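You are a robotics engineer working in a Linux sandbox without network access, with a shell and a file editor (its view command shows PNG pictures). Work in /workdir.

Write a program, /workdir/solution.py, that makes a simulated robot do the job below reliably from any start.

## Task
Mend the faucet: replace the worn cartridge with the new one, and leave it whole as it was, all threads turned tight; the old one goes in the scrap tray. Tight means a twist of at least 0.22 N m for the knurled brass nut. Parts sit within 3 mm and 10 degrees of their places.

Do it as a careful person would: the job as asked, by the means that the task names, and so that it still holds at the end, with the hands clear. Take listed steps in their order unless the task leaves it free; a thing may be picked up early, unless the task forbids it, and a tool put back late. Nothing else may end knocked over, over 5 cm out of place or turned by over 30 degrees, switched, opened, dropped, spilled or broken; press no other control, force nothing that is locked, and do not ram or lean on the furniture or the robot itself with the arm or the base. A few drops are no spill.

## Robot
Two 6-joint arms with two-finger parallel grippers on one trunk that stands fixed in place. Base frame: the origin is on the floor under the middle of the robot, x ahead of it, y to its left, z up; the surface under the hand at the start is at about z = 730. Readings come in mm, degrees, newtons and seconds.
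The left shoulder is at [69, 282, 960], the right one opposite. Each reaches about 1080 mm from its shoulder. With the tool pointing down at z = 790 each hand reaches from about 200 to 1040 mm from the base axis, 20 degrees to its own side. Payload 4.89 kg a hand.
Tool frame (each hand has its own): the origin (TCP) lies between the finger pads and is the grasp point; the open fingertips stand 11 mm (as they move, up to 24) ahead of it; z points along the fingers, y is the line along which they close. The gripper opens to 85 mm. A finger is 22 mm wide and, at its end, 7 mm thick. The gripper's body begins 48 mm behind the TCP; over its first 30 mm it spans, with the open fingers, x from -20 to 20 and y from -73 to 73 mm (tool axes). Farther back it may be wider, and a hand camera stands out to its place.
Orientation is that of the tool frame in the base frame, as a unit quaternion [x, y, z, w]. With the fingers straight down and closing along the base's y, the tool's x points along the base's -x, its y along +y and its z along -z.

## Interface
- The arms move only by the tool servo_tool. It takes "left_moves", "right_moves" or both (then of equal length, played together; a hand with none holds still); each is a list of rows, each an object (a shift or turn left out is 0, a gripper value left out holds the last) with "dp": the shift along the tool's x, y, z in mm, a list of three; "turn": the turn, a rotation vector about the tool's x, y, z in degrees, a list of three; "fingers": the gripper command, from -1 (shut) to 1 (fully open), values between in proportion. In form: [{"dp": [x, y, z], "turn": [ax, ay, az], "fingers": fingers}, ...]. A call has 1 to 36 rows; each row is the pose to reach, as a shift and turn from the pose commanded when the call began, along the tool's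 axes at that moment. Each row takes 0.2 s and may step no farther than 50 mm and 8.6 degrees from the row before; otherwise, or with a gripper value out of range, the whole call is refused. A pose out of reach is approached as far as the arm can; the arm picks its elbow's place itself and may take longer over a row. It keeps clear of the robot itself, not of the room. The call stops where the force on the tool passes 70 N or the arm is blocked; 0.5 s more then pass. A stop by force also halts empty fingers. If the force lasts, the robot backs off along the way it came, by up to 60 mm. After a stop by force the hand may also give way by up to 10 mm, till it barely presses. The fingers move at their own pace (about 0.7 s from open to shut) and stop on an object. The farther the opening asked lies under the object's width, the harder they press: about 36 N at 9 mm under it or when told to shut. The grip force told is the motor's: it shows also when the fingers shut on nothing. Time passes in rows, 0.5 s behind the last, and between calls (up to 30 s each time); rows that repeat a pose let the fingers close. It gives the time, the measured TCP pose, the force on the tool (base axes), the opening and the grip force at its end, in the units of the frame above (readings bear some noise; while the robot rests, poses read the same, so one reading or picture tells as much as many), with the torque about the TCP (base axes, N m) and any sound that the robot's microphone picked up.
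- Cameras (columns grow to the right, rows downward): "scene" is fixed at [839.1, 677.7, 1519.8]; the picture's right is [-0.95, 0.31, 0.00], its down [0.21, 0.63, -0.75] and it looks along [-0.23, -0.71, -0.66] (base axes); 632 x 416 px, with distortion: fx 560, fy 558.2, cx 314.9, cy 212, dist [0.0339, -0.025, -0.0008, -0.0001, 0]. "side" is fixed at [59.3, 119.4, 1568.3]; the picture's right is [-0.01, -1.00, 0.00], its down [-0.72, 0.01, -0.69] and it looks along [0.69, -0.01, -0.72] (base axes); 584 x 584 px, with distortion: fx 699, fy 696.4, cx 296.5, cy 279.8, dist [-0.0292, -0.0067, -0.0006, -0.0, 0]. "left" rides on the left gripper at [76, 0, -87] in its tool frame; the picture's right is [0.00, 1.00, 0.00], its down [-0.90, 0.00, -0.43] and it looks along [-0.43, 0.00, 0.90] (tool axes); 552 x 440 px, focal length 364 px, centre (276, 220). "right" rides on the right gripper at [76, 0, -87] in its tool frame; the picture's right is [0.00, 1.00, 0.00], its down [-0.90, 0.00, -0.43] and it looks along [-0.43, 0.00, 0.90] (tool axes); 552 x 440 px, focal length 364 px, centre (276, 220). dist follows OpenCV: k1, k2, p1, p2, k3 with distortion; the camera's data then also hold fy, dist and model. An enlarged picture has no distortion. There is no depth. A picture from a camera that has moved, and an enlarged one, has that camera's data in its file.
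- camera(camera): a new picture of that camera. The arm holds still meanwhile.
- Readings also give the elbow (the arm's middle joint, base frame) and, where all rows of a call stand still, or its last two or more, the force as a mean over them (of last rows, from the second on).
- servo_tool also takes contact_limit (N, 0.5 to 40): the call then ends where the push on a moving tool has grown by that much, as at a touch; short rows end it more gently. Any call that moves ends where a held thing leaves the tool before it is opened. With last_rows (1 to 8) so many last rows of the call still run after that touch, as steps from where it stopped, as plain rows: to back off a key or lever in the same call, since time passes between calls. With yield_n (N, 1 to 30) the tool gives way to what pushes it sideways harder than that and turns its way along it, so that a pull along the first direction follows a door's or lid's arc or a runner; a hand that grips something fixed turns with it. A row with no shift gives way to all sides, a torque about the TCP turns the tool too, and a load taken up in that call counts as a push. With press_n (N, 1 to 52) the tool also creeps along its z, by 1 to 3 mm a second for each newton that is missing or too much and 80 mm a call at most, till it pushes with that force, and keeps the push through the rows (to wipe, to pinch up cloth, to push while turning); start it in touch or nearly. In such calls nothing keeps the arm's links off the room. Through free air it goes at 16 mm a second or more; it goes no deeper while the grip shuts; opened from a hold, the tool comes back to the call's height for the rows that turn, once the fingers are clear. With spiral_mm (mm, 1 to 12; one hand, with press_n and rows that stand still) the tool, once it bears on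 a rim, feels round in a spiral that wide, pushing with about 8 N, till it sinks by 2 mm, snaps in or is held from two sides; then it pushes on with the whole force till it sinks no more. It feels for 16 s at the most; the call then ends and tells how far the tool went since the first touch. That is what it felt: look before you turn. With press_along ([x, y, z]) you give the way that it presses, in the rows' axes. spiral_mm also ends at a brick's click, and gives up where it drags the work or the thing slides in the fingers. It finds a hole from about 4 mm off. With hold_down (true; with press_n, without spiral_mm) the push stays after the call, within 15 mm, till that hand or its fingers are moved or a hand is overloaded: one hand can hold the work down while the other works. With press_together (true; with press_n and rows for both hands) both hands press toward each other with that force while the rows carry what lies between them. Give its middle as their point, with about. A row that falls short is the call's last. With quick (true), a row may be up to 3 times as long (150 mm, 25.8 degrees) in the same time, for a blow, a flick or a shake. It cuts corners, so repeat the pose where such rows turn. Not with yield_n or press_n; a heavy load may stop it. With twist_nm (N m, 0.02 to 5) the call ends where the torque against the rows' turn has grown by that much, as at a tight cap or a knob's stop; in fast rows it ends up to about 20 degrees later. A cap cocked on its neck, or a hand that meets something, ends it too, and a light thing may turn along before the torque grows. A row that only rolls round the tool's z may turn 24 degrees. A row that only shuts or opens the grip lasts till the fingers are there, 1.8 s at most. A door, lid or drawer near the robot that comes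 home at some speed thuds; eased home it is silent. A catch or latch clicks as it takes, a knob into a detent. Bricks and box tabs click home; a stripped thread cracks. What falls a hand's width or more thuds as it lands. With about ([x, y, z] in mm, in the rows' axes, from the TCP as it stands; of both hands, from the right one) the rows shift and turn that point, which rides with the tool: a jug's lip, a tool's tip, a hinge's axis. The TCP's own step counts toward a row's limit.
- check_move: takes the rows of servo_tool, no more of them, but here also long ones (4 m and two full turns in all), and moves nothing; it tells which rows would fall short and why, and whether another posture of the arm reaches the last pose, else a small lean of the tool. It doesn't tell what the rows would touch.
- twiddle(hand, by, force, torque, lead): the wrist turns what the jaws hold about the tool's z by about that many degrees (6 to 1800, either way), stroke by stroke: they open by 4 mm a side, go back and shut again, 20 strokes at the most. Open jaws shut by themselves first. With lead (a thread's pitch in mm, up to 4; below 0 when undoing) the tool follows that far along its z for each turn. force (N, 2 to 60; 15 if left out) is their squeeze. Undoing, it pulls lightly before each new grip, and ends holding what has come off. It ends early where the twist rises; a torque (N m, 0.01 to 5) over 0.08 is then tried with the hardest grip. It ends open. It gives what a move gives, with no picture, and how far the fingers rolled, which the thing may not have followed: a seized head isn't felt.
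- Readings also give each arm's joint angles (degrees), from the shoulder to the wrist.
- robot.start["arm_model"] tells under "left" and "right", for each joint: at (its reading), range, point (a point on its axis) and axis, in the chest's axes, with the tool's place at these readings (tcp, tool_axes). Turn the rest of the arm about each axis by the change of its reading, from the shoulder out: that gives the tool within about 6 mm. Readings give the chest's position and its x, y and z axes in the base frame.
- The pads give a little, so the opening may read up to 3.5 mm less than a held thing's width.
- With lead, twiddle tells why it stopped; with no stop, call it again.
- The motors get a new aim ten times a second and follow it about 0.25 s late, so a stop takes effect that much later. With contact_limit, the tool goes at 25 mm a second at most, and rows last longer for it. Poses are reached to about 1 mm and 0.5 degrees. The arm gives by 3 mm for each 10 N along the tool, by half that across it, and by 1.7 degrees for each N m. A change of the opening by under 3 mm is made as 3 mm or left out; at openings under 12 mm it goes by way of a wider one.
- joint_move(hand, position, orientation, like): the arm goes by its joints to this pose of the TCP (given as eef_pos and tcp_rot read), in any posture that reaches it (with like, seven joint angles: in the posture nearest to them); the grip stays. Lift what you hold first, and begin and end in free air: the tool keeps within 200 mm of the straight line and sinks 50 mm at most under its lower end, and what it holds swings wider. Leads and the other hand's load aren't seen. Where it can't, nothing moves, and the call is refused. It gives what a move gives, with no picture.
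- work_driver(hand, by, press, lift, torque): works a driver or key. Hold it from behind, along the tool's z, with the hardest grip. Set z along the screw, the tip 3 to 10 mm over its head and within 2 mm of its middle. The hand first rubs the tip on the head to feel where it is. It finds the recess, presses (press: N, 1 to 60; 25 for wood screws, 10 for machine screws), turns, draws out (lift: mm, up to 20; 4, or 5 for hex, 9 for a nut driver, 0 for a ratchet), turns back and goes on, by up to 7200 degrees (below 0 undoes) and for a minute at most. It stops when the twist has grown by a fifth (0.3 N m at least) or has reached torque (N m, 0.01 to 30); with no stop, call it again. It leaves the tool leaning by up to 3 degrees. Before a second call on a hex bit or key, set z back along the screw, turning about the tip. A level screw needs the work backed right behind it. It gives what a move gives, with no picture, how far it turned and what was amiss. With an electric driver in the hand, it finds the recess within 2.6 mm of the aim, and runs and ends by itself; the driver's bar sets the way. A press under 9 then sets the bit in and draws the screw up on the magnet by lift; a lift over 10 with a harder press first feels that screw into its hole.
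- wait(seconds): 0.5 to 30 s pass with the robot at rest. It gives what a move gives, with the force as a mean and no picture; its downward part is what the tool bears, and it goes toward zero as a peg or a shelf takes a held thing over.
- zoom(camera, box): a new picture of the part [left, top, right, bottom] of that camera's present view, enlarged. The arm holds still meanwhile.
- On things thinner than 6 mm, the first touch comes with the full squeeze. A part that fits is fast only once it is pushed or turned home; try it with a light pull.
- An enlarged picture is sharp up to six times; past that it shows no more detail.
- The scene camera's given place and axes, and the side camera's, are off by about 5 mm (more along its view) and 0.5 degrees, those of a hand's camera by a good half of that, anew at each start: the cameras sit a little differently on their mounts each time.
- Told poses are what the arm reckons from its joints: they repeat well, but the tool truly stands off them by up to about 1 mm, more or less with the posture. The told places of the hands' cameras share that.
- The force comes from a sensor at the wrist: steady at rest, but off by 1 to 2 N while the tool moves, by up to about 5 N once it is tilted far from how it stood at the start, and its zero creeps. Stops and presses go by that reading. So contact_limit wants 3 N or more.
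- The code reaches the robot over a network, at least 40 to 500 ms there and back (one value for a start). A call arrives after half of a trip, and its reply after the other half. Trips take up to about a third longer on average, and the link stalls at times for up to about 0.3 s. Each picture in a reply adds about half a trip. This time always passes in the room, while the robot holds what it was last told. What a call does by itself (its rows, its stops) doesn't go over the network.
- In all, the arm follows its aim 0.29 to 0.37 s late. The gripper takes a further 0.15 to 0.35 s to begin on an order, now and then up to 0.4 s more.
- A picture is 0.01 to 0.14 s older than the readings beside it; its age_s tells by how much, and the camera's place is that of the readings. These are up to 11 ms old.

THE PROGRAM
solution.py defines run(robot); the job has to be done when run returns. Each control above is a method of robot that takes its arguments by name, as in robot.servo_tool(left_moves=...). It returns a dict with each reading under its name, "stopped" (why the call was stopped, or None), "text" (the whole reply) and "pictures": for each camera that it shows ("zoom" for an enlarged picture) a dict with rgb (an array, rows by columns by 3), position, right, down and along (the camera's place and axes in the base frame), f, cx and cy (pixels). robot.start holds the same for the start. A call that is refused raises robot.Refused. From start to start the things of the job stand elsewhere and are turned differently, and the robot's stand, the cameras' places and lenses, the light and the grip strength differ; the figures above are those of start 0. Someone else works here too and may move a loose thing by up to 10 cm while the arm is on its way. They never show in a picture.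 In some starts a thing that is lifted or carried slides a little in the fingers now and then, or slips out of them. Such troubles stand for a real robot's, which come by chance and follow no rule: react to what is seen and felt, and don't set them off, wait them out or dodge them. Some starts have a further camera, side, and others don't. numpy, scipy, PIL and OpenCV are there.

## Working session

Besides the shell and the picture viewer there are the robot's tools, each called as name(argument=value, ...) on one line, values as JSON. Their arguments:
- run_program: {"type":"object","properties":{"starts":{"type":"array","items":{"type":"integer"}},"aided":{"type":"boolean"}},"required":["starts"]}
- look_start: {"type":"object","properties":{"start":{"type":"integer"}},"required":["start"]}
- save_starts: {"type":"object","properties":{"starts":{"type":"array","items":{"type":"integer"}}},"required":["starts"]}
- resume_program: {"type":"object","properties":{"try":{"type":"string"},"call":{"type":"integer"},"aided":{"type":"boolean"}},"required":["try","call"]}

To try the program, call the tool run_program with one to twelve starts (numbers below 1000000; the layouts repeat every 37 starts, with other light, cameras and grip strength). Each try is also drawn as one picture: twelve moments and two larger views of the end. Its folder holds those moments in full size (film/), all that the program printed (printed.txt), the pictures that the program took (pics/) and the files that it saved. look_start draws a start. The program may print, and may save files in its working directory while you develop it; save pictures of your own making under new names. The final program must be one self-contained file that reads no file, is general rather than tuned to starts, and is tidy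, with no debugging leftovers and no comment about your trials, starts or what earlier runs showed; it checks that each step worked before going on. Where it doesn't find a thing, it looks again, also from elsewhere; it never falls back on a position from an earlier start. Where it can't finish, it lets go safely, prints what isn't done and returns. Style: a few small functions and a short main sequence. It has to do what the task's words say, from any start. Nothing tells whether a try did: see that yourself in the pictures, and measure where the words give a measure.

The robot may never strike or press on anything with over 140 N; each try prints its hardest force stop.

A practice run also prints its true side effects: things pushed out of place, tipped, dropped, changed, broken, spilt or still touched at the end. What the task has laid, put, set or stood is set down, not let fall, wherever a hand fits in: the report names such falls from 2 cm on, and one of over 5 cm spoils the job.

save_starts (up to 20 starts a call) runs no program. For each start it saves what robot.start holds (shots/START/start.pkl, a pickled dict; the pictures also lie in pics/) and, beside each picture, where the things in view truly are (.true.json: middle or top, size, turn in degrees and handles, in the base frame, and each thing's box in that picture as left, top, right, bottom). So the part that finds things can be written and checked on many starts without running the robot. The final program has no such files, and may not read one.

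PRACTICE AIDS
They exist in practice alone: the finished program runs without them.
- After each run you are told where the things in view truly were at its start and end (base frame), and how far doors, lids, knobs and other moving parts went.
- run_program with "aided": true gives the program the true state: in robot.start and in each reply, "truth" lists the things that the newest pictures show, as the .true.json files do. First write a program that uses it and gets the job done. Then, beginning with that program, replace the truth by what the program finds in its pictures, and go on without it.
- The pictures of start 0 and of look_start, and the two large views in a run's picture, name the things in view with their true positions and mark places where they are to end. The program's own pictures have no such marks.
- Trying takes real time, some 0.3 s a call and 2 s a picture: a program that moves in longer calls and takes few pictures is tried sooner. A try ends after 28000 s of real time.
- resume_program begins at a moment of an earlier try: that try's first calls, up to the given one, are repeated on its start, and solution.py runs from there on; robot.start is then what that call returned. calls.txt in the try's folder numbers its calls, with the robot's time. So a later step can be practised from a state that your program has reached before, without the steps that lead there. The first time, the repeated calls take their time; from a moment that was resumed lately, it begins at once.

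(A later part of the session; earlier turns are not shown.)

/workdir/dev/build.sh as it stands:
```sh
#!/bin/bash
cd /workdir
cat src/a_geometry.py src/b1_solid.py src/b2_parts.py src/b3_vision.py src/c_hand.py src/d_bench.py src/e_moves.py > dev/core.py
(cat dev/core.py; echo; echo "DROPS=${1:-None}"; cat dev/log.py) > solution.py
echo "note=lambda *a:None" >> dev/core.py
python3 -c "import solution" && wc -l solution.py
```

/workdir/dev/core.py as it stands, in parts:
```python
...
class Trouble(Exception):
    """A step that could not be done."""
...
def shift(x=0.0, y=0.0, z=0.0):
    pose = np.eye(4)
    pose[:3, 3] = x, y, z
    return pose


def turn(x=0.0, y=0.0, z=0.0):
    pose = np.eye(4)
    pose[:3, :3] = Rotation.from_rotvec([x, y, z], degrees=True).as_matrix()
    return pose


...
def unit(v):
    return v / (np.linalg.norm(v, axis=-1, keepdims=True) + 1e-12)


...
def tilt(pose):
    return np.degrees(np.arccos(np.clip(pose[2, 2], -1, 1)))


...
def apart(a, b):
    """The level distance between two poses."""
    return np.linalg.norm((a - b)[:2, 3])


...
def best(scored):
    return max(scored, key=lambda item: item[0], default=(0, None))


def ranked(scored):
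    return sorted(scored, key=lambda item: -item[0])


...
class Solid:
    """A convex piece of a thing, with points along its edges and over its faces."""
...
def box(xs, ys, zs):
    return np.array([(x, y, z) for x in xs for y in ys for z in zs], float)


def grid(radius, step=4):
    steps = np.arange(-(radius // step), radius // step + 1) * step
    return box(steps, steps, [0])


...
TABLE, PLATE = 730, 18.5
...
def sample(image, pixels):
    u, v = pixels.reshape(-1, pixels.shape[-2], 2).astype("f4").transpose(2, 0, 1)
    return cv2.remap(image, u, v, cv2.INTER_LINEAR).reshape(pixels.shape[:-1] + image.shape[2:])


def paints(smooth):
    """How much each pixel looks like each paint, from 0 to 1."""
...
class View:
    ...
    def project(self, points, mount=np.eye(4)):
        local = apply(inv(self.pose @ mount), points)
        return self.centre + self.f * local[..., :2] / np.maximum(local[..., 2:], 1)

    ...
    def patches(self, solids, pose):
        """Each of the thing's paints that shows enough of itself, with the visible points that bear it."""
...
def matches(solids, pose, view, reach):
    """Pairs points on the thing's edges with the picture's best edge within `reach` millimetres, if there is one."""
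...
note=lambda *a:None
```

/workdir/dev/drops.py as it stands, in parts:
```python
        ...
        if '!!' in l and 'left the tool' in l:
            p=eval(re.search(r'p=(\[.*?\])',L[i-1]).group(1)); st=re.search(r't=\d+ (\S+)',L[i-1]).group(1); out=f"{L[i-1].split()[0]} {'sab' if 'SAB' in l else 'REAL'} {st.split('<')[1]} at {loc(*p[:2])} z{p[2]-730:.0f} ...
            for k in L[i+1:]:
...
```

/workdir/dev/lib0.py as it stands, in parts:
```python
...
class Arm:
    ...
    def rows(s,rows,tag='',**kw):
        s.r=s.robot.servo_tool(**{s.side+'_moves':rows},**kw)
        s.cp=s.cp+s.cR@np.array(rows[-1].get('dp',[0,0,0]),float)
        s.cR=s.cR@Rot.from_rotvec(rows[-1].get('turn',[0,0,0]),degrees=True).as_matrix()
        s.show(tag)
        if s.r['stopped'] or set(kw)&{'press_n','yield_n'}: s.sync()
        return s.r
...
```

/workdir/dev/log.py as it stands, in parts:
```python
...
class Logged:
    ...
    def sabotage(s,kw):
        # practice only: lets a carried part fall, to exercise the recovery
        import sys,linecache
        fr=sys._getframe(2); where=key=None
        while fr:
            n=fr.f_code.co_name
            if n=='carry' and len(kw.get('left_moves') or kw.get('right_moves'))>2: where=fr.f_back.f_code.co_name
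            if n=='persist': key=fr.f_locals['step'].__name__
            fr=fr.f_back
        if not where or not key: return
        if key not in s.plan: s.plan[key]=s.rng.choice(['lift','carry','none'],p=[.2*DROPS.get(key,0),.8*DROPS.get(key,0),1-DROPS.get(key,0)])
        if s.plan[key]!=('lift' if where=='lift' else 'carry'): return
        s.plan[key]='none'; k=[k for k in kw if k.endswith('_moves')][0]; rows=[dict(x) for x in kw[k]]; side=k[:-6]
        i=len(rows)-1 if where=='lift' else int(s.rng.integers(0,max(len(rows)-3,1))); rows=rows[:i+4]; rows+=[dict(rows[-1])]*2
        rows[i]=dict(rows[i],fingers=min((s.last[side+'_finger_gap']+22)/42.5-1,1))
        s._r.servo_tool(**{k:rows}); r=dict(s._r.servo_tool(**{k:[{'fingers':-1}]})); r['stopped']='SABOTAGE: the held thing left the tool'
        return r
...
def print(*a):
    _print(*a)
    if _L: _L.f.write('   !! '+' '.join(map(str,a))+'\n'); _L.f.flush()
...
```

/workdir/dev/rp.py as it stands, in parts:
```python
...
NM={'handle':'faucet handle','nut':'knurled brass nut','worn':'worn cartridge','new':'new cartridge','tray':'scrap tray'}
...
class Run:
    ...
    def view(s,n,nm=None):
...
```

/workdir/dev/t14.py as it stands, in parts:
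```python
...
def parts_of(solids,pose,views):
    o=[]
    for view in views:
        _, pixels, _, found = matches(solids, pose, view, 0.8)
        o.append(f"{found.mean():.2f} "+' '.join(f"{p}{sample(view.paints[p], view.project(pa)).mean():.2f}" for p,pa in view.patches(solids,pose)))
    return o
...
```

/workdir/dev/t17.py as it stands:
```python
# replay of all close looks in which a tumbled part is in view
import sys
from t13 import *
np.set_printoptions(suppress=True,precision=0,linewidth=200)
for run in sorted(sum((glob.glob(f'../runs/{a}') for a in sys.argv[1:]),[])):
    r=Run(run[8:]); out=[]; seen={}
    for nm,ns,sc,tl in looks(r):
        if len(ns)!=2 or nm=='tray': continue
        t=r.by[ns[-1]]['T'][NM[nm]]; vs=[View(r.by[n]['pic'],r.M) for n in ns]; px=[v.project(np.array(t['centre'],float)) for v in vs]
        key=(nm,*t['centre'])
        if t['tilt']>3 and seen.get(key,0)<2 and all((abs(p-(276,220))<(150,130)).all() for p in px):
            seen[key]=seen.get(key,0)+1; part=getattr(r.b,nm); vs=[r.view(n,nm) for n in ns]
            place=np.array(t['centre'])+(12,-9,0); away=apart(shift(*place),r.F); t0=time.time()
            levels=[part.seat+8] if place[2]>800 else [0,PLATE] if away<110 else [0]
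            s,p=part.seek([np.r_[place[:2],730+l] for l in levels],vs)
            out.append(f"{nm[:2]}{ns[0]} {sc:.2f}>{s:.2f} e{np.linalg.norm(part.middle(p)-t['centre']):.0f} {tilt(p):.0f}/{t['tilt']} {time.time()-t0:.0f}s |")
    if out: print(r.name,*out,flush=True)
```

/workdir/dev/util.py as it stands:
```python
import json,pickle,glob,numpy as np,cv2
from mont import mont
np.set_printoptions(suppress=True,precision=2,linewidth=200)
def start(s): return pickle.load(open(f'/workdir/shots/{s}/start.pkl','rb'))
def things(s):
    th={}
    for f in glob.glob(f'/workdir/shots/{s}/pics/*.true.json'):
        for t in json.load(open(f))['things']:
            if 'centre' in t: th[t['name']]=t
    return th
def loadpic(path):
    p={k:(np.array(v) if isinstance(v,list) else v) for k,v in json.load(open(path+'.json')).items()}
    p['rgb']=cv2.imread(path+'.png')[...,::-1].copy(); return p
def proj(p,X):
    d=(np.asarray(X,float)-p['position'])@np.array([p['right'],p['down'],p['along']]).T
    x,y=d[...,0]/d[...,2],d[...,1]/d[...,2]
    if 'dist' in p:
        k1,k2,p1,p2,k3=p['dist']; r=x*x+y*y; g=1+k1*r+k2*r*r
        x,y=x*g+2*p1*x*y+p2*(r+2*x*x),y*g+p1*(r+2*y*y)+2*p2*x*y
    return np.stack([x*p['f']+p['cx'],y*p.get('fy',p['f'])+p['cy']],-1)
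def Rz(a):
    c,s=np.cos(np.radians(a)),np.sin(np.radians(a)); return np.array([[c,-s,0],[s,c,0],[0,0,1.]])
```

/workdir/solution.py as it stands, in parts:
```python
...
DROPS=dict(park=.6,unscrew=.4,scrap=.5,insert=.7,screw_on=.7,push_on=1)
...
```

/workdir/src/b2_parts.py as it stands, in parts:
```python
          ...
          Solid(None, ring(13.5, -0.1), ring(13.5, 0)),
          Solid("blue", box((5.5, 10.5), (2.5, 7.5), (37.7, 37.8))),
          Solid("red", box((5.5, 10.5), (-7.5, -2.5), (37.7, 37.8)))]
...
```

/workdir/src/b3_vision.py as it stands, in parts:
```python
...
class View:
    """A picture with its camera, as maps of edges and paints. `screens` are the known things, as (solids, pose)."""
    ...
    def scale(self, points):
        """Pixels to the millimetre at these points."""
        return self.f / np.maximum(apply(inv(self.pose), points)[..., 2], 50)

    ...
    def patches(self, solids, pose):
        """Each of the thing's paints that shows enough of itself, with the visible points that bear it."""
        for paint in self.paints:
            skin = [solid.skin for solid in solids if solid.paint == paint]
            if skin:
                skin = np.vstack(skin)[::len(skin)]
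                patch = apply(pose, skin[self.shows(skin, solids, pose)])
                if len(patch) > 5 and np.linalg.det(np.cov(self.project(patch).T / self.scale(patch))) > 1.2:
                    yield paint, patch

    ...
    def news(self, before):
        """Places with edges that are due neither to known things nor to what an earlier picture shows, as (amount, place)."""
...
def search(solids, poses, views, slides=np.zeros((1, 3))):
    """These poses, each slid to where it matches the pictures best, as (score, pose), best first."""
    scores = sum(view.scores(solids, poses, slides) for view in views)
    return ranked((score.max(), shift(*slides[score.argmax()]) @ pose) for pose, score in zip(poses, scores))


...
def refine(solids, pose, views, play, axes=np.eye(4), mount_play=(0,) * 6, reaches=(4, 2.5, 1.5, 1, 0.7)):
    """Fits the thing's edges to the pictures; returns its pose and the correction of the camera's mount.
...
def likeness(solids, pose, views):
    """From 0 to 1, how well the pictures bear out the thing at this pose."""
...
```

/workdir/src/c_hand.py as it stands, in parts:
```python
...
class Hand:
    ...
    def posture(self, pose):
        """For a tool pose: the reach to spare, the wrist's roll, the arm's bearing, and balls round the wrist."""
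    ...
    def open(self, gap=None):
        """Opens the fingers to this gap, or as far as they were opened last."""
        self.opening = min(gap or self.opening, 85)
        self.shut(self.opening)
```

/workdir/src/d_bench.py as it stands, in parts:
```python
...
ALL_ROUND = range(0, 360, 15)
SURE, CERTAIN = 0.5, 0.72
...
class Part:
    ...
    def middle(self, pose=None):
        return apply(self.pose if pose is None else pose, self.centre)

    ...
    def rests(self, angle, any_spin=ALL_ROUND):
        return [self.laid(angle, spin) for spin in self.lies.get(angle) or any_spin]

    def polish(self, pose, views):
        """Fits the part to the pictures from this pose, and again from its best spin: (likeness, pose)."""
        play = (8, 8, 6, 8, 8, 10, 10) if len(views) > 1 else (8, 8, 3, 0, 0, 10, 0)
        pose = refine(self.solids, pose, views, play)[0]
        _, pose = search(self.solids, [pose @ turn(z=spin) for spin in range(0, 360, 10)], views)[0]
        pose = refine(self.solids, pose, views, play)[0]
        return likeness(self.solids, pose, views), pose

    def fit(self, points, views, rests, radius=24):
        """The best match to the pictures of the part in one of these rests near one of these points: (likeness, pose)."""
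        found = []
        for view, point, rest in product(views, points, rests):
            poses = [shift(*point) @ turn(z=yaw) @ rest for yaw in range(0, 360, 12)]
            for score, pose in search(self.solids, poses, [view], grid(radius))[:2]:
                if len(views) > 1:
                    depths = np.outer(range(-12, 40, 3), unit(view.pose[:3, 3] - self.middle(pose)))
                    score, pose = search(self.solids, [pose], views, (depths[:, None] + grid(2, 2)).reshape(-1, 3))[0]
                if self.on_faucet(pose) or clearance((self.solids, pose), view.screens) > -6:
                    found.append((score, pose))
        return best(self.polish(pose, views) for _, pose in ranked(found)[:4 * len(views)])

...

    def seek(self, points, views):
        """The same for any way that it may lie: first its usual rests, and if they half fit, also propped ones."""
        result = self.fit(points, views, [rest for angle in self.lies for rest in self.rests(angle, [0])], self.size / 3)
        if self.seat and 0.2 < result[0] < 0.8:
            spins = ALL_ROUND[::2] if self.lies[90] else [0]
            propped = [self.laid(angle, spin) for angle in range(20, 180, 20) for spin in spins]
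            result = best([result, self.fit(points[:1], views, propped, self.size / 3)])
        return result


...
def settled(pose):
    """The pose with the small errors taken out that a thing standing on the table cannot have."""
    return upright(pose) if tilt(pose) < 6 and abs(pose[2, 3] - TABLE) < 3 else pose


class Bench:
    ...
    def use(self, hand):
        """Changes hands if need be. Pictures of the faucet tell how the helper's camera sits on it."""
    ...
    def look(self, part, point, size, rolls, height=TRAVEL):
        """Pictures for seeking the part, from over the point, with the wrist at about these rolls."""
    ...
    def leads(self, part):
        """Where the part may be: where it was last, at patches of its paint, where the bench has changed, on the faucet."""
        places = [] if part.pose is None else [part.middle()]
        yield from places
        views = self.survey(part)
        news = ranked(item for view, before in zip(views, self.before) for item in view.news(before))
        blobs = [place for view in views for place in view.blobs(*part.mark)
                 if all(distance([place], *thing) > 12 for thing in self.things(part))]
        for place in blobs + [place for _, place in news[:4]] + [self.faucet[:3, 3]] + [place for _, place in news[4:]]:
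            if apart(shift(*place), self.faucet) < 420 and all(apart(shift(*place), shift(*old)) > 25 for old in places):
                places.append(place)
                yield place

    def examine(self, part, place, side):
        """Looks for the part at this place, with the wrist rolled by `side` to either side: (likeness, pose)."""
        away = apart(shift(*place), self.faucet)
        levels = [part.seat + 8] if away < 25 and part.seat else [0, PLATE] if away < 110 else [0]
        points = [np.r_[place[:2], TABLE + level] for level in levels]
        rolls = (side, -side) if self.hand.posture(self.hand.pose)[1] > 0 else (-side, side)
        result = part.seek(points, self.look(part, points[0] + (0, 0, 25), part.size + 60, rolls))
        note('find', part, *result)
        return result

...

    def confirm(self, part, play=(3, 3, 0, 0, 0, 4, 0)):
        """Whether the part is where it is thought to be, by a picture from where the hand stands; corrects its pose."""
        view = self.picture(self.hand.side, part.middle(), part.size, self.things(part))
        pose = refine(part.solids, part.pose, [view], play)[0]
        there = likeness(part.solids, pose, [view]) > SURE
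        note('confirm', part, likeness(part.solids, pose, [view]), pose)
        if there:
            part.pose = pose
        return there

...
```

View /workdir/dev/m1.png

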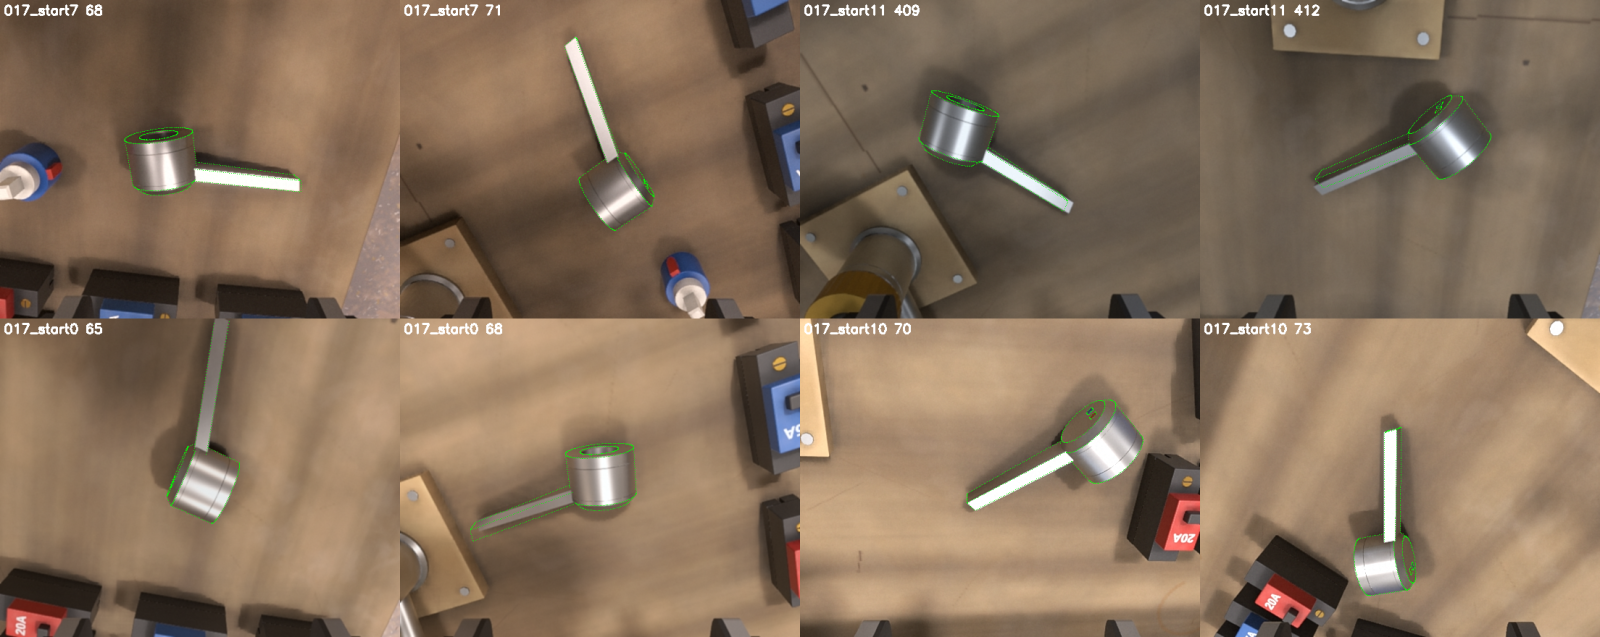

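```bash
cd /workdir; python3 - <<'E'
def sub(f,a,b,n=1):
    s=open(f).read(); assert s.count(a)==n,(f,a,s.count(a)); open(f,'w').write(s.replace(a,b))
V='src/b3_vision.py'; D='src/d_bench.py'
sub(V,"self.scale(patch))) > 1.2:","self.scale(patch))) > 2.5:")
sub(D,'''        _, pose = search(self.solids, [pose @ turn(z=spin) for spin in range(0, 360, 10)], views)[0]
        pose = refine(self.solids, pose, views, play)[0]
        return likeness(self.solids, pose, views), pose
''','''        _, spun = search(self.solids, [pose @ turn(z=spin) for spin in range(0, 360, 10)], views)[0]
        return best((likeness(self.solids, fit, views), fit) for fit in (pose, refine(self.solids, spun, views, play)[0]))
''')
sub(D,"def seek(self, points, views):","def seek(self, points, views, spins=(0,)):")
sub(D,"and if they half fit, also propped ones.","and if they half fit, propped ones with these spins.")
sub(D,"            spins = ALL_ROUND[::2] if self.lies[90] else [0]\n","")
s=open(D).read(); a=s.index('    def examine('); b=s.index('    def confirm(')
s=s[:a]+'''    def examine(self, part, place, side, spins):
        """Looks for the part at this place, with the wrist rolled by `side` to either side: (likeness, pose)."""
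        away = apart(shift(*place), self.faucet)
        levels = [part.seat + 8] if away < 25 and part.seat else [0, PLATE] if away < 110 else [0]
        points = [np.r_[place[:2], TABLE + level] for level in levels]
        rolls = (side, -side) if self.hand.posture(self.hand.pose)[1] > 0 else (-side, side)
        result = part.seek(points, self.look(part, points[0] + (0, 0, 25), part.size + 60, rolls), spins)
        note('find', part, *result)
        return result

    def sightings(self, part):
        """The best match at each lead; then, from other sides and more thoroughly, at the likeliest places again."""
        found = []
        for place in self.leads(part):
            found.append(self.examine(part, place, 60, [0]))
            yield found[-1]
        for score, pose in ranked(found)[:3]:
            if score > 0.2:
                found.append(self.examine(part, part.middle(pose), 110, ALL_ROUND[::2]))
                yield found[-1]

    def find(self, part):
        """Looks till the part is plainly seen, or else goes by a fair likeness."""
        self.use(self.main)
        found = []
        for score, pose in self.sightings(part):
            found.append((score + 0.22 * (score > SURE and tilt(pose) < 6), pose))
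            if found[-1][0] > CERTAIN:
                break
        score, pose = best(found)
        if score < 0.62:
            raise Trouble(f"the {part.name} is nowhere to be seen")
        part.pose = settled(pose)

'''+s[b:]; open(D,'w').write(s)
sub(D,"for place in blobs + [place for _, place in news[:4]] + [self.faucet[:3, 3]] + [place for _, place in news[4:]]:","for place in blobs + news[:4] + [self.faucet[:3, 3]] + news[4:9]:")
sub(D,"news = ranked(item for view, before in zip(views, self.before) for item in view.news(before))","news = [place for _, place in ranked(item for pair in zip(views, self.before) for item in View.news(*pair))]")
E
dev/build.sh "dict(park=.6,unscrew=.4,scrap=.5,insert=.7,screw_on=.7,push_on=1)"; cd dev; (timeout 560 python3 t17.py '017_start[07]' '017_start10' '018*' > o1.txt 2>&1 &  timeout 560 python3 t17.py '017_start11' '017_start[2]' '01[56]*' > o2.txt 2>&1; wait); cat o1.txt o2.txt
```

```text
1368 solution.py
017_start0 ha47 0.47>0.51 e5 91/90 24s | ha65 0.56>0.69 e7 91/90 23s | ha87 0.80>0.81 e2 88/90 9s | nu149 0.93>0.93 e1 41/41 14s | nu278 0.97>0.97 e1 180/180 6s | nu285 0.96>0.96 e1 180/180 6s |
017_start10 ha65 0.44>0.63 e0 91/90 24s | ha70 0.80>0.85 e0 90/90 9s |
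017_start7 ha68 0.43>0.78 e2 91/90 22s | ha73 0.48>0.76 e3 91/90 22s |
018_start25 wo133 0.86>0.89 e1 75/74 4s |
018_start5 ne185 0.90>0.90 e2 90/90 7s | ne192 0.91>0.92 e2 90/90 7s |
017_start11 nu106 0.93>0.94 e1 16/16 6s | ne159 0.79>0.84 e2 64/64 7s | nu231 0.82>0.82 e1 90/90 7s | nu252 0.80>0.81 e1 90/90 6s | ha383 0.88>0.88 e1 171/172 9s | ha409 0.44>0.65 e4 89/90 23s | ha427 0.47>0.65 e4 90/90 25s |
```

```bash
cd /workdir/dev; cat > t18.py <<'E'
from rp import *
np.set_printoptions(suppress=True,precision=1,linewidth=200)
def parts_of(solids,pose,views):
    return [f"{matches(solids, pose, view, 0.8)[3].mean():.2f} "+' '.join(f"{p}{sample(view.paints[p], view.project(pa)).mean():.2f}" for p,pa in view.patches(solids,pose)) for view in views]
for name,ns in [('017_start0',(47,50)),('017_start0',(65,68)),('017_start10',(65,68)),('017_start11',(409,412)),('017_start7',(68,71))]:
    r=Run(name); part=r.b.handle; vs=[r.view(n,'handle') for n in ns]; t=r.by[ns[1]]['T'][NM['handle']]
    pt=np.r_[t['centre'][:2],730]
    _,p=search(part.solids,[shift(*pt)@turn(z=y)@x for x in part.rests(90) for y in range(0,360,3)],vs,grid(4,2))[0]
    out=[]
    for play in ((8,8,0,0,0,10,0),(8,8,2,2,2,10,2),(8,8,6,8,8,10,10)):
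        q=refine(part.solids,p,vs,play)[0]; out.append(f"{likeness(part.solids,q,vs):.2f} {part.middle(q)-t['centre']}")
    print(name,ns,*out,parts_of(part.solids,q,vs))
E
python3 t18.py
```

```text
017_start0 (47, 50) 0.73 [-0.3 -0.2  0. ] 0.72 [-0.5 -0.1  0.9] 0.73 [-0.5 -0.1  1. ] ['0.73 pale0.60', '0.78 pale1.00']
017_start0 (65, 68) 0.79 [ 0.4 -0.4  0. ] 0.80 [ 0.4 -0.3 -0. ] 0.80 [ 0.4 -0.3 -0. ] ['0.88 pale0.93', '0.79 pale0.47']
017_start10 (65, 68) 0.62 [0. 0. 0.] 0.63 [ 0.  -0.   0.3] 0.63 [-0.  -0.   0.3] ['0.81 red0.91 blue0.20 pale0.58', '0.91 pale0.30']
017_start11 (409, 412) 0.81 [0.5 0.2 0. ] 0.82 [ 0.6  0.2 -0.8] 0.81 [ 0.5  0.2 -0.5] ['0.81 pale0.72', '0.86 pale0.36']
017_start7 (68, 71) 0.84 [-0.6 -1.7  0. ] 0.78 [-0.9 -1.8  1.3] 0.79 [-0.9 -1.8  1.3] ['0.84 pale0.80', '0.79 pale0.98']
```

```bash
cd /workdir; python3 - <<'E'
def sub(f,a,b,n=1):
    s=open(f).read(); assert s.count(a)==n,(f,a,s.count(a)); open(f,'w').write(s.replace(a,b))
D='src/d_bench.py'
sub('src/b2_parts.py','Solid("blue", box((5.5, 10.5)','Solid(None, box((5.5, 10.5)')
sub(D,'''                    depths = np.outer(range(-12, 40, 3), unit(view.pose[:3, 3] - self.middle(pose)))
                    score, pose = search(self.solids, [pose], views, (depths[:, None] + grid(2, 2)).reshape(-1, 3))[0]
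''','''                    middle = self.middle(pose)
                    depths = np.outer(range(-12, 40, 3), unit(view.pose[:3, 3] - middle))
                    swung = [shift(*middle) @ turn(z=yaw) @ shift(*-middle) @ pose for yaw in (-4, 0, 4)]
                    score, pose = search(self.solids, swung, views, (depths[:, None] + grid(2, 2)).reshape(-1, 3))[0]
''')
E
dev/build.sh "dict(park=.6,unscrew=.4,scrap=.5,insert=.7,screw_on=.7,push_on=1)"; cd dev; (timeout 560 python3 t17.py '017_start[07]' > o1.txt 2>&1 &  timeout 560 python3 t17.py '017_start1[01]'  > o2.txt 2>&1; wait); cat o1.txt o2.txt
```

```text
1370 solution.py
017_start0 ha47 0.47>0.73 e1 91/90 24s | ha65 0.56>0.69 e7 91/90 23s | ha87 0.80>0.81 e2 88/90 9s | nu149 0.93>0.93 e1 41/41 15s | nu278 0.97>0.97 e1 180/180 6s | nu285 0.96>0.96 e1 180/180 6s |
017_start7 ha68 0.43>0.78 e2 91/90 21s | ha73 0.48>0.76 e3 91/90 22s |
017_start10 ha65 0.44>0.83 e0 91/90 9s | ha70 0.80>0.85 e0 90/90 9s |
017_start11 nu106 0.93>0.94 e1 16/16 7s | ne159 0.79>0.84 e2 64/64 8s | nu231 0.82>0.82 e1 90/90 8s | nu252 0.80>0.81 e1 90/90 6s | ha383 0.88>0.88 e1 171/172 9s | ha409 0.44>0.81 e1 90/90 10s | ha427 0.47>0.80 e1 90/90 10s |
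```

```bash
cd /workdir; python3 - <<'E'
s=open('dev/log.py').read()
a=s.index("        if key not in s.plan:"); b=s.index("        rows[i]=dict(rows[i],fingers")
s=s[:a]+'''        if key not in s.plan: s.plan[key]=int(s.rng.integers(1,4)) if s.rng.random()<DROPS.get(key,0) else -1
        s.plan[key]-=1
        if s.plan[key]!=0: return
        k=[k for k in kw if k.endswith('_moves')][0]; rows=[dict(x) for x in kw[k]]; side=k[:-6]
        i=int(s.rng.integers(0,len(rows))); rows=rows[:i+3]; rows+=[dict(rows[-1])]*3
'''+s[b:]
open('dev/log.py','w').write(s)
E
dev/build.sh "dict(park=.6,unscrew=.4,scrap=.5,insert=.6,screw_on=.5,push_on=.7)"
```

```text
1371 solution.py
```

run_program(starts=[5,20,26,25,0,1,7,10,12,29], aided=true)

```text
start 5: the program ran to its end; ended at 2939 s after 749 calls; force stops 0; side effects: faucet handle on the floor; picture: runs/019_start5/film.png
truly, at the start (base frame, mm): new cartridge middle [903.0, -85.0, 765.0], turned -168.0 degrees; knurled brass nut middle [760.0, -10.0, 831.0], turned -180.0 degrees; faucet handle middle [760.0, -48.0, 874.0], turned -180.0 degrees; scrap tray top [897.0, 40.0, 734.0], turned -6.0 degrees; faucet leaflet middle [755.0, -334.0, 987.0], turned 179.0 degrees
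truly, at the end (base frame, mm): new cartridge middle [760.0, -9.0, 841.0], turned 179.0 degrees; knurled brass nut middle [760.0, -10.0, 831.0], turned 58.0 degrees; faucet handle middle [568.0, -450.0, 18.0], turned -153.0 degrees; worn cartridge middle [896.0, 40.0, 753.0], turned 120.0 degrees; scrap tray top [897.0, 40.0, 734.0], turned -6.0 degrees; faucet leaflet middle [755.0, -334.0, 987.0], turned 179.0 degrees; scrap tray middle [897.0, 40.0, 745.0], turned -6.0 degrees; red breaker middle [1065.0, -100.0, 764.0], turned 178.0 degrees; blue breaker middle [1065.0, 10.0, 764.0], turned -180.0 degrees; blue breaker middle [1115.0, -100.0, 764.0], turned -179.0 degrees; blue breaker middle [1065.0, 120.0, 764.0], turned -178.0 degrees; red breaker middle [1122.0, 10.0, 764.0], turned -180.0 degrees
A mishap: a move was stopped: SABOTAGE: the held thing left the tool.
A mishap: the handle is nowhere to be seen.
A mishap: a move was stopped: SABOTAGE: the held thing left the tool.
A mishap: a move was stopped: SABOTAGE: the held thing left the tool.
A mishap: a move was stopped: stopped in row 13 (left hand): the held thing left the tool; the commanded pose is now the measured one.
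A mishap: a move was stopped: SABOTAGE: the held thing left the tool.
A mishap: the handle can be neither gripped nor pushed where it lies.
A mishap: the handle is nowhere to be seen.
A mishap: the handle is nowhere to be seen.
A mishap: the handle is nowhere to be seen.
A mishap: the handle can be neither gripped nor pushed where it lies.
A mishap: the handle is nowhere to be seen.
Stopped: the work on the handle failed again and again. Not done: press the handle on.

start 20: the program ran to its end; ended at 1780 s after 642 calls; force stops 0; side effects: blue breaker was pushed out of place; picture: runs/019_start20/film.png
truly, at the start (base frame, mm): new cartridge middle [497.0, -451.0, 765.0], turned 75.0 degrees; knurled brass nut middle [610.0, -510.0, 831.0], turned -180.0 degrees; faucet handle middle [610.0, -548.0, 874.0], turned -180.0 degrees; scrap tray top [481.0, -566.0, 734.0], turned -174.0 degrees; faucet leaflet middle [610.0, -833.0, 987.0], turned -180.0 degrees; scrap tray middle [481.0, -566.0, 745.0], turned -174.0 degrees
truly, at the end (base frame, mm): new cartridge middle [610.0, -509.0, 841.0], turned 178.0 degrees; knurled brass nut middle [610.0, -510.0, 831.0], turned -16.0 degrees; faucet handle middle [610.0, -548.0, 874.0], turned 180.0 degrees; worn cartridge middle [498.0, -565.0, 750.0], turned 0.0 degrees; scrap tray top [480.0, -566.0, 734.0], turned -174.0 degrees
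A mishap: a move was stopped: stopped in row 4 (right hand): the held thing left the tool; the commanded pose is now the measured one.
A mishap: a move was stopped: SABOTAGE: the held thing left the tool.
A mishap: the worn cartridge is not where it was.
A mishap: the worn cartridge is not where it was.
A mishap: a move was stopped: stopped in row 4 (right hand): the held thing left the tool; the commanded pose is now the measured one.
A mishap: a move was stopped: SABOTAGE: the held thing left the tool.
A mishap: a move was stopped: SABOTAGE: the held thing left the tool.
A mishap: a move was stopped: stopped in row 6 (right hand): the held thing left the tool; the commanded pose is now the measured one.
A mishap: a move was stopped: stopped in row 12 (right hand): the held thing left the tool; the commanded pose is now the measured one.
The faucet is mended.

start 26: the program ran to its end; ended at 1621 s after 587 calls; force stops 0; side effects: faucet nut on the floor; picture: runs/019_start26/film.png
truly, at the start (base frame, mm): new cartridge middle [820.0, 41.0, 765.0], turned -91.0 degrees; knurled brass nut middle [615.0, 35.0, 831.0], turned -135.0 degrees; faucet handle middle [642.0, 8.0, 874.0], turned -135.0 degrees; scrap tray top [455.0, -47.0, 734.0], turned -131.0 degrees; blue breaker middle [739.0, 343.0, 764.0], turned -133.0 degrees; white breaker middle [779.0, 383.0, 764.0], turned -136.0 degrees; faucet leaflet middle [851.0, -186.0, 987.0], turned -134.0 degrees; blue breaker middle [817.0, 265.0, 764.0], turned -135.0 degrees; red breaker middle [820.0, 424.0, 764.0], turned -137.0 degrees; red breaker middle [857.0, 305.0, 764.0], turned -135.0 degrees; scrap tray middle [455.0, -47.0, 745.0], turned -131.0 degrees; white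 breaker middle [898.0, 346.0, 764.0], turned -133.0 degrees; red breaker middle [894.0, 187.0, 764.0], turned -137.0 degrees; blue breaker middle [930.0, 223.0, 764.0], turned -134.0 degrees
truly, at the end (base frame, mm): new cartridge middle [614.0, 37.0, 841.0], turned -131.0 degrees; knurled brass nut middle [145.0, 760.0, 14.0], turned 106.0 degrees; faucet handle middle [704.0, 124.0, 758.0], turned -120.0 degrees; worn cartridge middle [455.0, -47.0, 769.0], turned -151.0 degrees; scrap tray top [455.0, -47.0, 734.0], turned -131.0 degrees; faucet leaflet middle [851.0, -186.0, 987.0], turned -134.0 degrees; scrap tray middle [455.0, -47.0, 745.0], turned -131.0 degrees; red breaker middle [894.0, 187.0, 764.0], turned -137.0 degrees; blue breaker middle [817.0, 265.0, 764.0], turned -135.0 degrees; blue breaker middle [930.0, 223.0, 764.0], turned -134.0 degrees; blue breaker middle [739.0, 343.0, 764.0], turned -133.0 degrees; red breaker middle [857.0, 305.0, 764.0], turned -135.0 degrees
truly, parts that move: spare battery catch slides from 0 (shut) to 4 (open) mm: -0 at the start, -0 to -0 on the way, -0 at the end
A mishap: a move was stopped: SABOTAGE: the held thing left the tool.
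A mishap: a move was stopped: SABOTAGE: the held thing left the tool.
A mishap: a move was stopped: SABOTAGE: the held thing left the tool.
A mishap: a move was stopped: out of reach.
A mishap: a move was stopped: out of reach.
A mishap: a move was stopped: out of reach.
A mishap: no grip on the new cartridge suits its place.
A mishap: a move was stopped: SABOTAGE: the held thing left the tool.
A mishap: the nut is nowhere to be seen.
A mishap: the nut is nowhere to be seen.
A mishap: the nut is nowhere to be seen.
A mishap: the nut is nowhere to be seen.
A mishap: the nut is nowhere to be seen.
Stopped: the work on the nut failed again and again. Not done: screw the nut tight, press the handle on.

start 25: the program ran to its end; ended at 2196 s after 572 calls; force stops 0; side effects: faucet handle on the floor; picture: runs/019_start25/film.png
truly, at the start (base frame, mm): new cartridge middle [766.0, 145.0, 765.0], turned 125.0 degrees; knurled brass nut middle [660.0, -10.0, 831.0], turned -180.0 degrees; faucet handle middle [660.0, -48.0, 874.0], turned -180.0 degrees; scrap tray top [822.0, -35.0, 734.0], turned 86.0 degrees; faucet leaflet middle [660.0, -334.0, 987.0], turned -180.0 degrees
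truly, at the end (base frame, mm): new cartridge middle [660.0, -9.0, 841.0], turned -177.0 degrees; knurled brass nut middle [660.0, -10.0, 831.0], turned -15.0 degrees; faucet handle middle [692.0, 586.0, 18.0], turned 19.0 degrees; worn cartridge middle [822.0, -34.0, 769.0], turned 120.0 degrees; scrap tray top [822.0, -35.0, 734.0], turned 86.0 degrees; blue breaker middle [965.0, 120.0, 764.0], turned -178.0 degrees; white breaker middle [1022.0, 120.0, 764.0], turned 179.0 degrees; blue breaker middle [965.0, 10.0, 764.0], turned -180.0 degrees; scrap tray middle [822.0, -35.0, 745.0], turned 86.0 degrees; faucet leaflet middle [660.0, -334.0, 987.0], turned -180.0 degrees; red breaker middle [1080.0, 120.0, 764.0], turned 178.0 degrees; red breaker middle [1022.0, 10.0, 764.0], turned -180.0 degrees; white breaker middle [1080.0, 10.0, 764.0], turned -178.0 degrees; red breaker middle [965.0, -100.0, 764.0], turned 178.0 degrees; battery charger middle [580.0, -580.0, 826.0], turned 90.0 degrees
truly, parts that move: spare battery catch slides from 0 (shut) to 4 (open) mm: -0 at the start, -0 to -0 on the way, -0 at the end
A mishap: a move was stopped: stopped in row 5 (left hand): the held thing left the tool; the commanded pose is now the measured one.
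A mishap: a move was stopped: SABOTAGE: the held thing left the tool.
A mishap: a move was stopped: stopped in row 2 (left hand): the held thing left the tool; the commanded pose is now the measured one.
A mishap: a move was stopped: SABOTAGE: the held thing left the tool.
A mishap: the handle is nowhere to be seen.
A mishap: the handle is nowhere to be seen.
A mishap: the handle is nowhere to be seen.
A mishap: the handle is nowhere to be seen.
A mishap: the handle is nowhere to be seen.
Stopped: the work on the handle failed again and again. Not done: press the handle on.

start 0: the program ran to its end; ended at 764 s after 339 calls; force stops 0; side effects: none; picture: runs/019_start0/film.png
truly, at the start (base frame, mm): new cartridge middle [605.0, 197.0, 765.0], turned -121.0 degrees; knurled brass nut middle [686.0, 106.0, 831.0], turned -135.0 degrees; faucet handle middle [713.0, 79.0, 874.0], turned -135.0 degrees; scrap tray top [540.0, 12.0, 734.0], turned -135.0 degrees; scrap tray middle [540.0, 12.0, 745.0], turned -135.0 degrees; faucet leaflet middle [915.0, -123.0, 987.0], turned -135.0 degrees; blue breaker middle [810.0, 414.0, 764.0], turned -133.0 degrees; white breaker middle [850.0, 454.0, 764.0], turned -136.0 degrees; blue breaker middle [887.0, 336.0, 764.0], turned -135.0 degrees
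truly, at the end (base frame, mm): new cartridge middle [685.0, 107.0, 841.0], turned -135.0 degrees; knurled brass nut middle [686.0, 106.0, 831.0], turned 59.0 degrees; faucet handle middle [713.0, 79.0, 874.0], turned -135.0 degrees; worn cartridge middle [538.0, 10.0, 769.0], turned -150.0 degrees; scrap tray top [540.0, 12.0, 734.0], turned -135.0 degrees
A mishap: a move was stopped: SABOTAGE: the held thing left the tool.
A mishap: a move was stopped: stopped in row 20 (left hand): the held thing left the tool; the commanded pose is now the measured one.
A mishap: a move was stopped: stopped in row 4 (left hand): the held thing left the tool; the commanded pose is now the measured one.
A mishap: a move was stopped: SABOTAGE: the held thing left the tool.
A mishap: the new cartridge is not where it was.
A mishap: a move was stopped: SABOTAGE: the held thing left the tool.
The faucet is mended.

start 1: the program ran to its end; ended at 1189 s after 430 calls; force stops 0; side effects: none; picture: runs/019_start1/film.png
truly, at the start (base frame, mm): new cartridge middle [799.0, -25.0, 765.0], turned -172.0 degrees; knurled brass nut middle [710.0, 40.0, 831.0], turned -180.0 degrees; faucet handle middle [710.0, 2.0, 874.0], turned -180.0 degrees; scrap tray top [556.0, -13.0, 734.0], turned 164.0 degrees; faucet leaflet middle [710.0, -284.0, 987.0], turned -180.0 degrees; scrap tray middle [556.0, -13.0, 745.0], turned 164.0 degrees
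truly, at the end (base frame, mm): new cartridge middle [710.0, 41.0, 841.0], turned 179.0 degrees; knurled brass nut middle [710.0, 40.0, 831.0], turned -51.0 degrees; faucet handle middle [710.0, 2.0, 874.0], turned -180.0 degrees; worn cartridge middle [553.0, -13.0, 769.0], turned -180.0 degrees; scrap tray top [556.0, -13.0, 734.0], turned 164.0 degrees; faucet leaflet middle [710.0, -284.0, 987.0], turned -180.0 degrees; battery charger middle [630.0, -530.0, 826.0], turned 90.0 degrees
truly, parts that move: spare battery catch slides from 0 (shut) to 4 (open) mm: -0 at the start, -0 to -0 on the way, -0 at the end
A mishap: a move was stopped: SABOTAGE: the held thing left the tool.
A mishap: a move was stopped: SABOTAGE: the held thing left the tool.
A mishap: a move was stopped: SABOTAGE: the held thing left the tool.
The faucet is mended.

start 7: the program ran to its end; ended at 811 s after 365 calls; force stops 0; side effects: none; picture: runs/019_start7/film.png
truly, at the start (base frame, mm): new cartridge middle [980.0, 103.0, 765.0], turned -121.0 degrees; knurled brass nut middle [792.0, 0.0, 831.0], turned -135.0 degrees; faucet handle middle [819.0, -27.0, 874.0], turned -135.0 degrees; scrap tray top [731.0, -167.0, 734.0], turned -123.0 degrees; scrap tray middle [731.0, -167.0, 745.0], turned -123.0 degrees; faucet leaflet middle [1021.0, -229.0, 987.0], turned -135.0 degrees
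truly, at the end (base frame, mm): new cartridge middle [791.0, 1.0, 841.0], turned -135.0 degrees; knurled brass nut middle [792.0, 0.0, 831.0], turned 19.0 degrees; faucet handle middle [819.0, -27.0, 874.0], turned -134.0 degrees; worn cartridge middle [723.0, -163.0, 750.0], turned 150.0 degrees; scrap tray top [731.0, -167.0, 734.0], turned -123.0 degrees
A mishap: the worn cartridge slipped out.
A mishap: the nut is not in the fingers.
A mishap: a move was stopped: SABOTAGE: the held thing left the tool.
A mishap: a move was stopped: stopped in row 2 (left hand): the held thing left the tool; the commanded pose is now the measured one.
The faucet is mended.

start 10: the program ran to its end; ended at 613 s after 273 calls; force stops 0; side effects: none; picture: runs/019_start10/film.png
truly, at the start (base frame, mm): new cartridge middle [725.0, 68.0, 765.0], turned 164.0 degrees; knurled brass nut middle [721.0, -71.0, 831.0], turned -135.0 degrees; faucet handle middle [748.0, -98.0, 874.0], turned -135.0 degrees; scrap tray top [582.0, -69.0, 734.0], turned -101.0 degrees; scrap tray middle [582.0, -69.0, 745.0], turned -101.0 degrees; faucet leaflet middle [950.0, -300.0, 987.0], turned -135.0 degrees
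truly, at the end (base frame, mm): new cartridge middle [720.0, -69.0, 841.0], turned -136.0 degrees; knurled brass nut middle [721.0, -71.0, 831.0], turned 102.0 degrees; faucet handle middle [748.0, -98.0, 874.0], turned -135.0 degrees; worn cartridge middle [582.0, -69.0, 769.0], turned -149.0 degrees; scrap tray top [582.0, -69.0, 734.0], turned -101.0 degrees
truly, parts that move: spare battery catch slides from 0 (shut) to 4 (open) mm: -0 at the start, -0 to -0 on the way, -0 at the end
A mishap: a move was stopped: SABOTAGE: the held thing left the tool.
The faucet is mended.

start 12: the program ran to its end; ended at 1048 s after 379 calls; force stops 0; side effects: none; picture: runs/019_start12/film.png
truly, at the start (base frame, mm): new cartridge middle [712.0, -398.0, 765.0], turned -116.0 degrees; knurled brass nut middle [610.0, -510.0, 831.0], turned -180.0 degrees; faucet handle middle [610.0, -548.0, 874.0], turned -180.0 degrees; scrap tray top [464.0, -461.0, 734.0], turned 147.0 degrees; faucet leaflet middle [604.0, -832.0, 987.0], turned -180.0 degrees; scrap tray middle [464.0, -461.0, 745.0], turned 147.0 degrees
truly, at the end (base frame, mm): new cartridge middle [610.0, -508.0, 841.0], turned 180.0 degrees; knurled brass nut middle [610.0, -510.0, 831.0], turned -34.0 degrees; faucet handle middle [610.0, -548.0, 874.0], turned -180.0 degrees; worn cartridge middle [464.0, -462.0, 769.0], turned 180.0 degrees; scrap tray top [464.0, -461.0, 734.0], turned 147.0 degrees
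A mishap: a move was stopped: SABOTAGE: the held thing left the tool.
A mishap: a move was stopped: stopped in row 7 (right hand): the held thing left the tool; the commanded pose is now the measured one.
A mishap: a move was stopped: SABOTAGE: the held thing left the tool.
A mishap: a move was stopped: SABOTAGE: the held thing left the tool.
A mishap: a move was stopped: stopped in row 12 (right hand): the held thing left the tool; the commanded pose is now the measured one.
The faucet is mended.

start 29: the program ran to its end; ended at 2250 s after 516 calls; force stops 0; side effects: faucet handle on the floor; picture: runs/019_start29/film.png
truly, at the start (base frame, mm): new cartridge middle [730.0, 148.0, 765.0], turned 30.0 degrees; knurled brass nut middle [651.0, 71.0, 831.0], turned -135.0 degrees; faucet handle middle [677.0, 44.0, 874.0], turned -135.0 degrees; scrap tray top [529.0, -54.0, 734.0], turned -137.0 degrees; faucet leaflet middle [879.0, -158.0, 987.0], turned -135.0 degrees; blue breaker middle [774.0, 378.0, 764.0], turned -133.0 degrees; scrap tray middle [529.0, -54.0, 745.0], turned -137.0 degrees; white breaker middle [815.0, 419.0, 764.0], turned -136.0 degrees; blue breaker middle [852.0, 301.0, 764.0], turned -135.0 degrees
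truly, at the end (base frame, mm): new cartridge middle [649.0, 72.0, 841.0], turned -135.0 degrees; knurled brass nut middle [651.0, 71.0, 831.0], turned 56.0 degrees; faucet handle middle [329.0, 122.0, 18.0], turned -45.0 degrees; worn cartridge middle [528.0, -53.0, 769.0], turned -120.0 degrees; scrap tray top [529.0, -54.0, 734.0], turned -137.0 degrees; scrap tray middle [529.0, -54.0, 745.0], turned -137.0 degrees; faucet leaflet middle [879.0, -158.0, 987.0], turned -135.0 degrees
truly, parts that move: spare battery catch slides from 0 (shut) to 4 (open) mm: -0 at the start, -0 to -0 on the way, -0 at the end
A mishap: a move was stopped: SABOTAGE: the held thing left the tool.
A mishap: a move was stopped: SABOTAGE: the held thing left the tool.
A mishap: a move was stopped: SABOTAGE: the held thing left the tool.
A mishap: the handle is nowhere to be seen.
A mishap: the handle is nowhere to be seen.
A mishap: the handle is nowhere to be seen.
A mishap: the handle is nowhere to be seen.
A mishap: the handle is nowhere to be seen.
Stopped: the work on the handle failed again and again. Not done: press the handle on.
```

```bash
cd /workdir; sed -i "s/st.split('<')\[1\]/st.split('<')[2][:6] if st.count('<')>1 else st/" dev/drops.py; python3 dev/drops.py '019*' 2>&1 | sed 's/ -> .*//' | cut -c1-150
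```

```text
== 019_start0
46 sab set_do at (37, -115) z81: [handle true (-6, -127) z28 t0] f0.88/t0
88 REAL set_do at (-143, -82) z84: [nut true (-143, -80) z14 t0] f0.97/t1 [worn true (2, 0) z111 t0] g9.00 c0.88 c0.91 c0.65 g9.00 c0.91
124 REAL put_on at (60, -3) z195: [new true (105, -75) z16 t90] f0.13/t88 f0.85/t90 g35.00 c0.87
158 sab set_do at (122, -26) z98: [new true (121, -76) z16 t90] f0.84/t90 g35.00 c0.82 c0.91 g9.00 c0.17
288 sab put_on at (0, 0) z182: [handle true (-66, -136) z28 t0] f0.47/t170 f0.87/t0 g48.00 c0.86 c0.87
== 019_start1
86 sab set_do at (21, -78) z185: [nut true (56, -66) z24 t25] f0.51/t6 f0.58/t162 f0.10/t88 f0.49/t89 f0.07/t89 f0.05/t169 f0.96/t24
186 sab put_on at (1, 0) z195: [new true (-141, -141) z17 t90] f0.14/t96 f0.89/t90 g35.00 c0.86 f0.90/t0 g9.00 c0.93
323 sab put_on at (36, 4) z182: [handle true (83, -104) z18 t172] f0.49/t88 f0.88/t172 g48.00 c0.88 f0.84/t90 g48.00 c0.86
== 019_start10
128 sab put_on at (0, 0) z195: [new true (-6, 17) z118 t64] f0.80/t65 g35.00 c0.80 c0.89 g9.00 c0.92 c0.87
== 019_start12
64 sab set_do at (30, -96) z182: [handle true (-30, -221) z16 t31] f0.33/t143 f0.49/t174 f0.55/t173 f0.47/t88 f0.89/t31 g48.00 c0.87
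110 REAL set_do at (56, -101) z104: [handle true (-27, -92) z18 t90] f0.83/t90 g48.00 c0.80 f0.85/t90 g48.00 c0.85 f0.92/t0
240 sab put_on at (96, -89) z195: [new true (101, -96) z35 t0] f0.90/t0 g9.00 c0.92 c0.91 g54.00 c0.94
275 sab put_on at (0, -85) z174: [nut true (-3, -114) z14 t0] f0.96/t1 g54.00 c0.95
290 REAL take at (-4, -113) z54: [nut true (-10, -115) z14 t0] f0.96/t1 g54.00 c0.95 c0.90 g48.00 c0.90 c0.91
== 019_start20
45 REAL set_do at (30, -96) z181: [handle true (23, -80) z28 t0] f0.88/t0 [nut true (-83, -145) z14 t0] c0.94 [worn true (2, -1) z111 t0] g9.00 c0.89
105 sab set_do at (-29, 65) z196: [worn true (-92, 2) z17 t90] f0.46/t101 f0.53/t171 f0.00 f0.48/t85 f0.50/t163 f0.00 f0.55/t36
251 REAL lift at (-78, -2) z135: [worn true (-99, -91) z17 t90] f0.45/t87 f0.81/t90 [worn true (-149, -75) z17 t90] f0.49/t163 f0.80/t90 g35.00 c0.86 
354 sab put_on at (-68, -115) z169: [nut true (-78, -138) z14 t0] f0.96/t1 g54.00 c0.95 c0.86 g48.00 c0.91
443 sab put_on at (0, 0) z194: [handle true (58, -222) z28 t0] f0.43/t6 f0.87/t0 g48.00 c0.87
473 REAL put_on at (46, -104) z182: [handle true (192, -97) z15 t176] f0.31/t172 f0.90/t176 g48.00 c0.80 f0.85/t172 g48.00 c0.84
530 REAL set_do at (123, -184) z170: [handle true (136, -98) z18 t172] f0.86/t172 g48.00 c0.83 f0.85/t172 g48.00 c0.84 f0.82/t90
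== 019_start25
86 REAL set_do at (0, 125) z84: [nut true (1, 124) z14 t0] f0.96/t1 g9.00 [worn true (2, 1) z111 t0] c0.91 c0.90 g9.00 c0.92 c0.76
143 sab put_on at (5, -4) z195: [new true (117, -192) z16 t90] f0.13/t2 f0.78/t90 g35.00 c0.82 c0.47 f0.91/t0 g9.00
219 REAL lift at (1, 123) z84: [nut true (13, 114) z14 t0] f0.95/t1 g54.00 c0.94 c0.89 g48.00 c0.88
299 sab put_on at (69, 9) z182: [handle true (595, -33) z-712 t90] f0.24/t82 f0.15/t92 f0.30/t102 f0.00 f0.46/t90 f0.19/t178 f0.28/t111
== 019_start26
91 sab set_do at (74, 0) z184: [nut true (10, -1) z127 t36] f0.20/t93 f0.34/t91 f0.07/t89 f0.93/t36 g54.00 c0.87 c0.88
155 sab set_do at (54, 172) z136: [worn true (53, 166) z39 t0] f0.74/t0 g9.00 c0.87 c0.88 c0.75 g9.00 c0.90
193 sab put_on at (0, 0) z195: [new true (-39, -52) z38 t90] f0.37/t103 f0.86/t90 [new true (-108, -34) z16 t90] f0.12/t86 f0.80/t90 f0.81/t91 f0.82/t
414 sab put_on at (0, -1) z184: [nut true (844, -184) z-716 t180] f0.09/t2 f0.07/t87 f0.07/t90 f0.05/t5 f0.06/t1
== 019_start29
94 sab set_do at (-117, -67) z142: [nut true (-125, -93) z27 t90] f0.82/t90 g54.00 c0.85 f0.97/t2 g9.00 c0.90 c0.71
155 sab put_on at (-1, -88) z162: [new true (23, -144) z19 t90] f0.43/t168 f0.81/t90 g35.00 c0.87 c0.92 g9.00 c0.91
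282 sab put_on at (72, 12) z182: [handle true (263, 190) z-712 t90] f0.27/t85 f0.36/t170 f0.42/t90 f0.00 f0.30/t104 f0.42/t86 f0.42/t82
== 019_start5
46 sab set_do at (25, 81) z182: [handle true (-440, 189) z-712 t172] f0.33/t91 f0.57/t100 f0.59/t79 f0.49/t97 f0.43/t100 f0.00 f0.54/t98
169 sab set_do at (56, 33) z195: [worn true (-4, -15) z118 t66] f0.42/t87 f0.47/t2 f0.55/t92 f0.89/t66 g35.00 c0.88 f0.89/t90
252 sab set_do at (84, 36) z147: [new true (120, -18) z16 t90] f0.46/t166 f0.83/t90 g35.00 c0.85
294 REAL set_do at (83, 142) z98: [new true (80, 145) z35 t0] f0.92/t0 g9.00 c0.93 c0.90 g54.00 c0.94
340 sab put_on at (0, 81) z184: [nut true (-2, 163) z14 t180] f0.12/t4 f0.98/t180 g54.00 c0.95 f0.86/t90 g54.00 c0.89
== 019_start7
229 sab set_do at (63, -104) z87: [nut true (76, -159) z14 t0] f0.64/t28 f0.97/t1 g54.00 c0.93
261 REAL lift at (75, -158) z84: [nut true (78, -162) z14 t0] f0.97/t1 g54.00 c0.93 c0.89 g48.00 c0.84 c0.89
```

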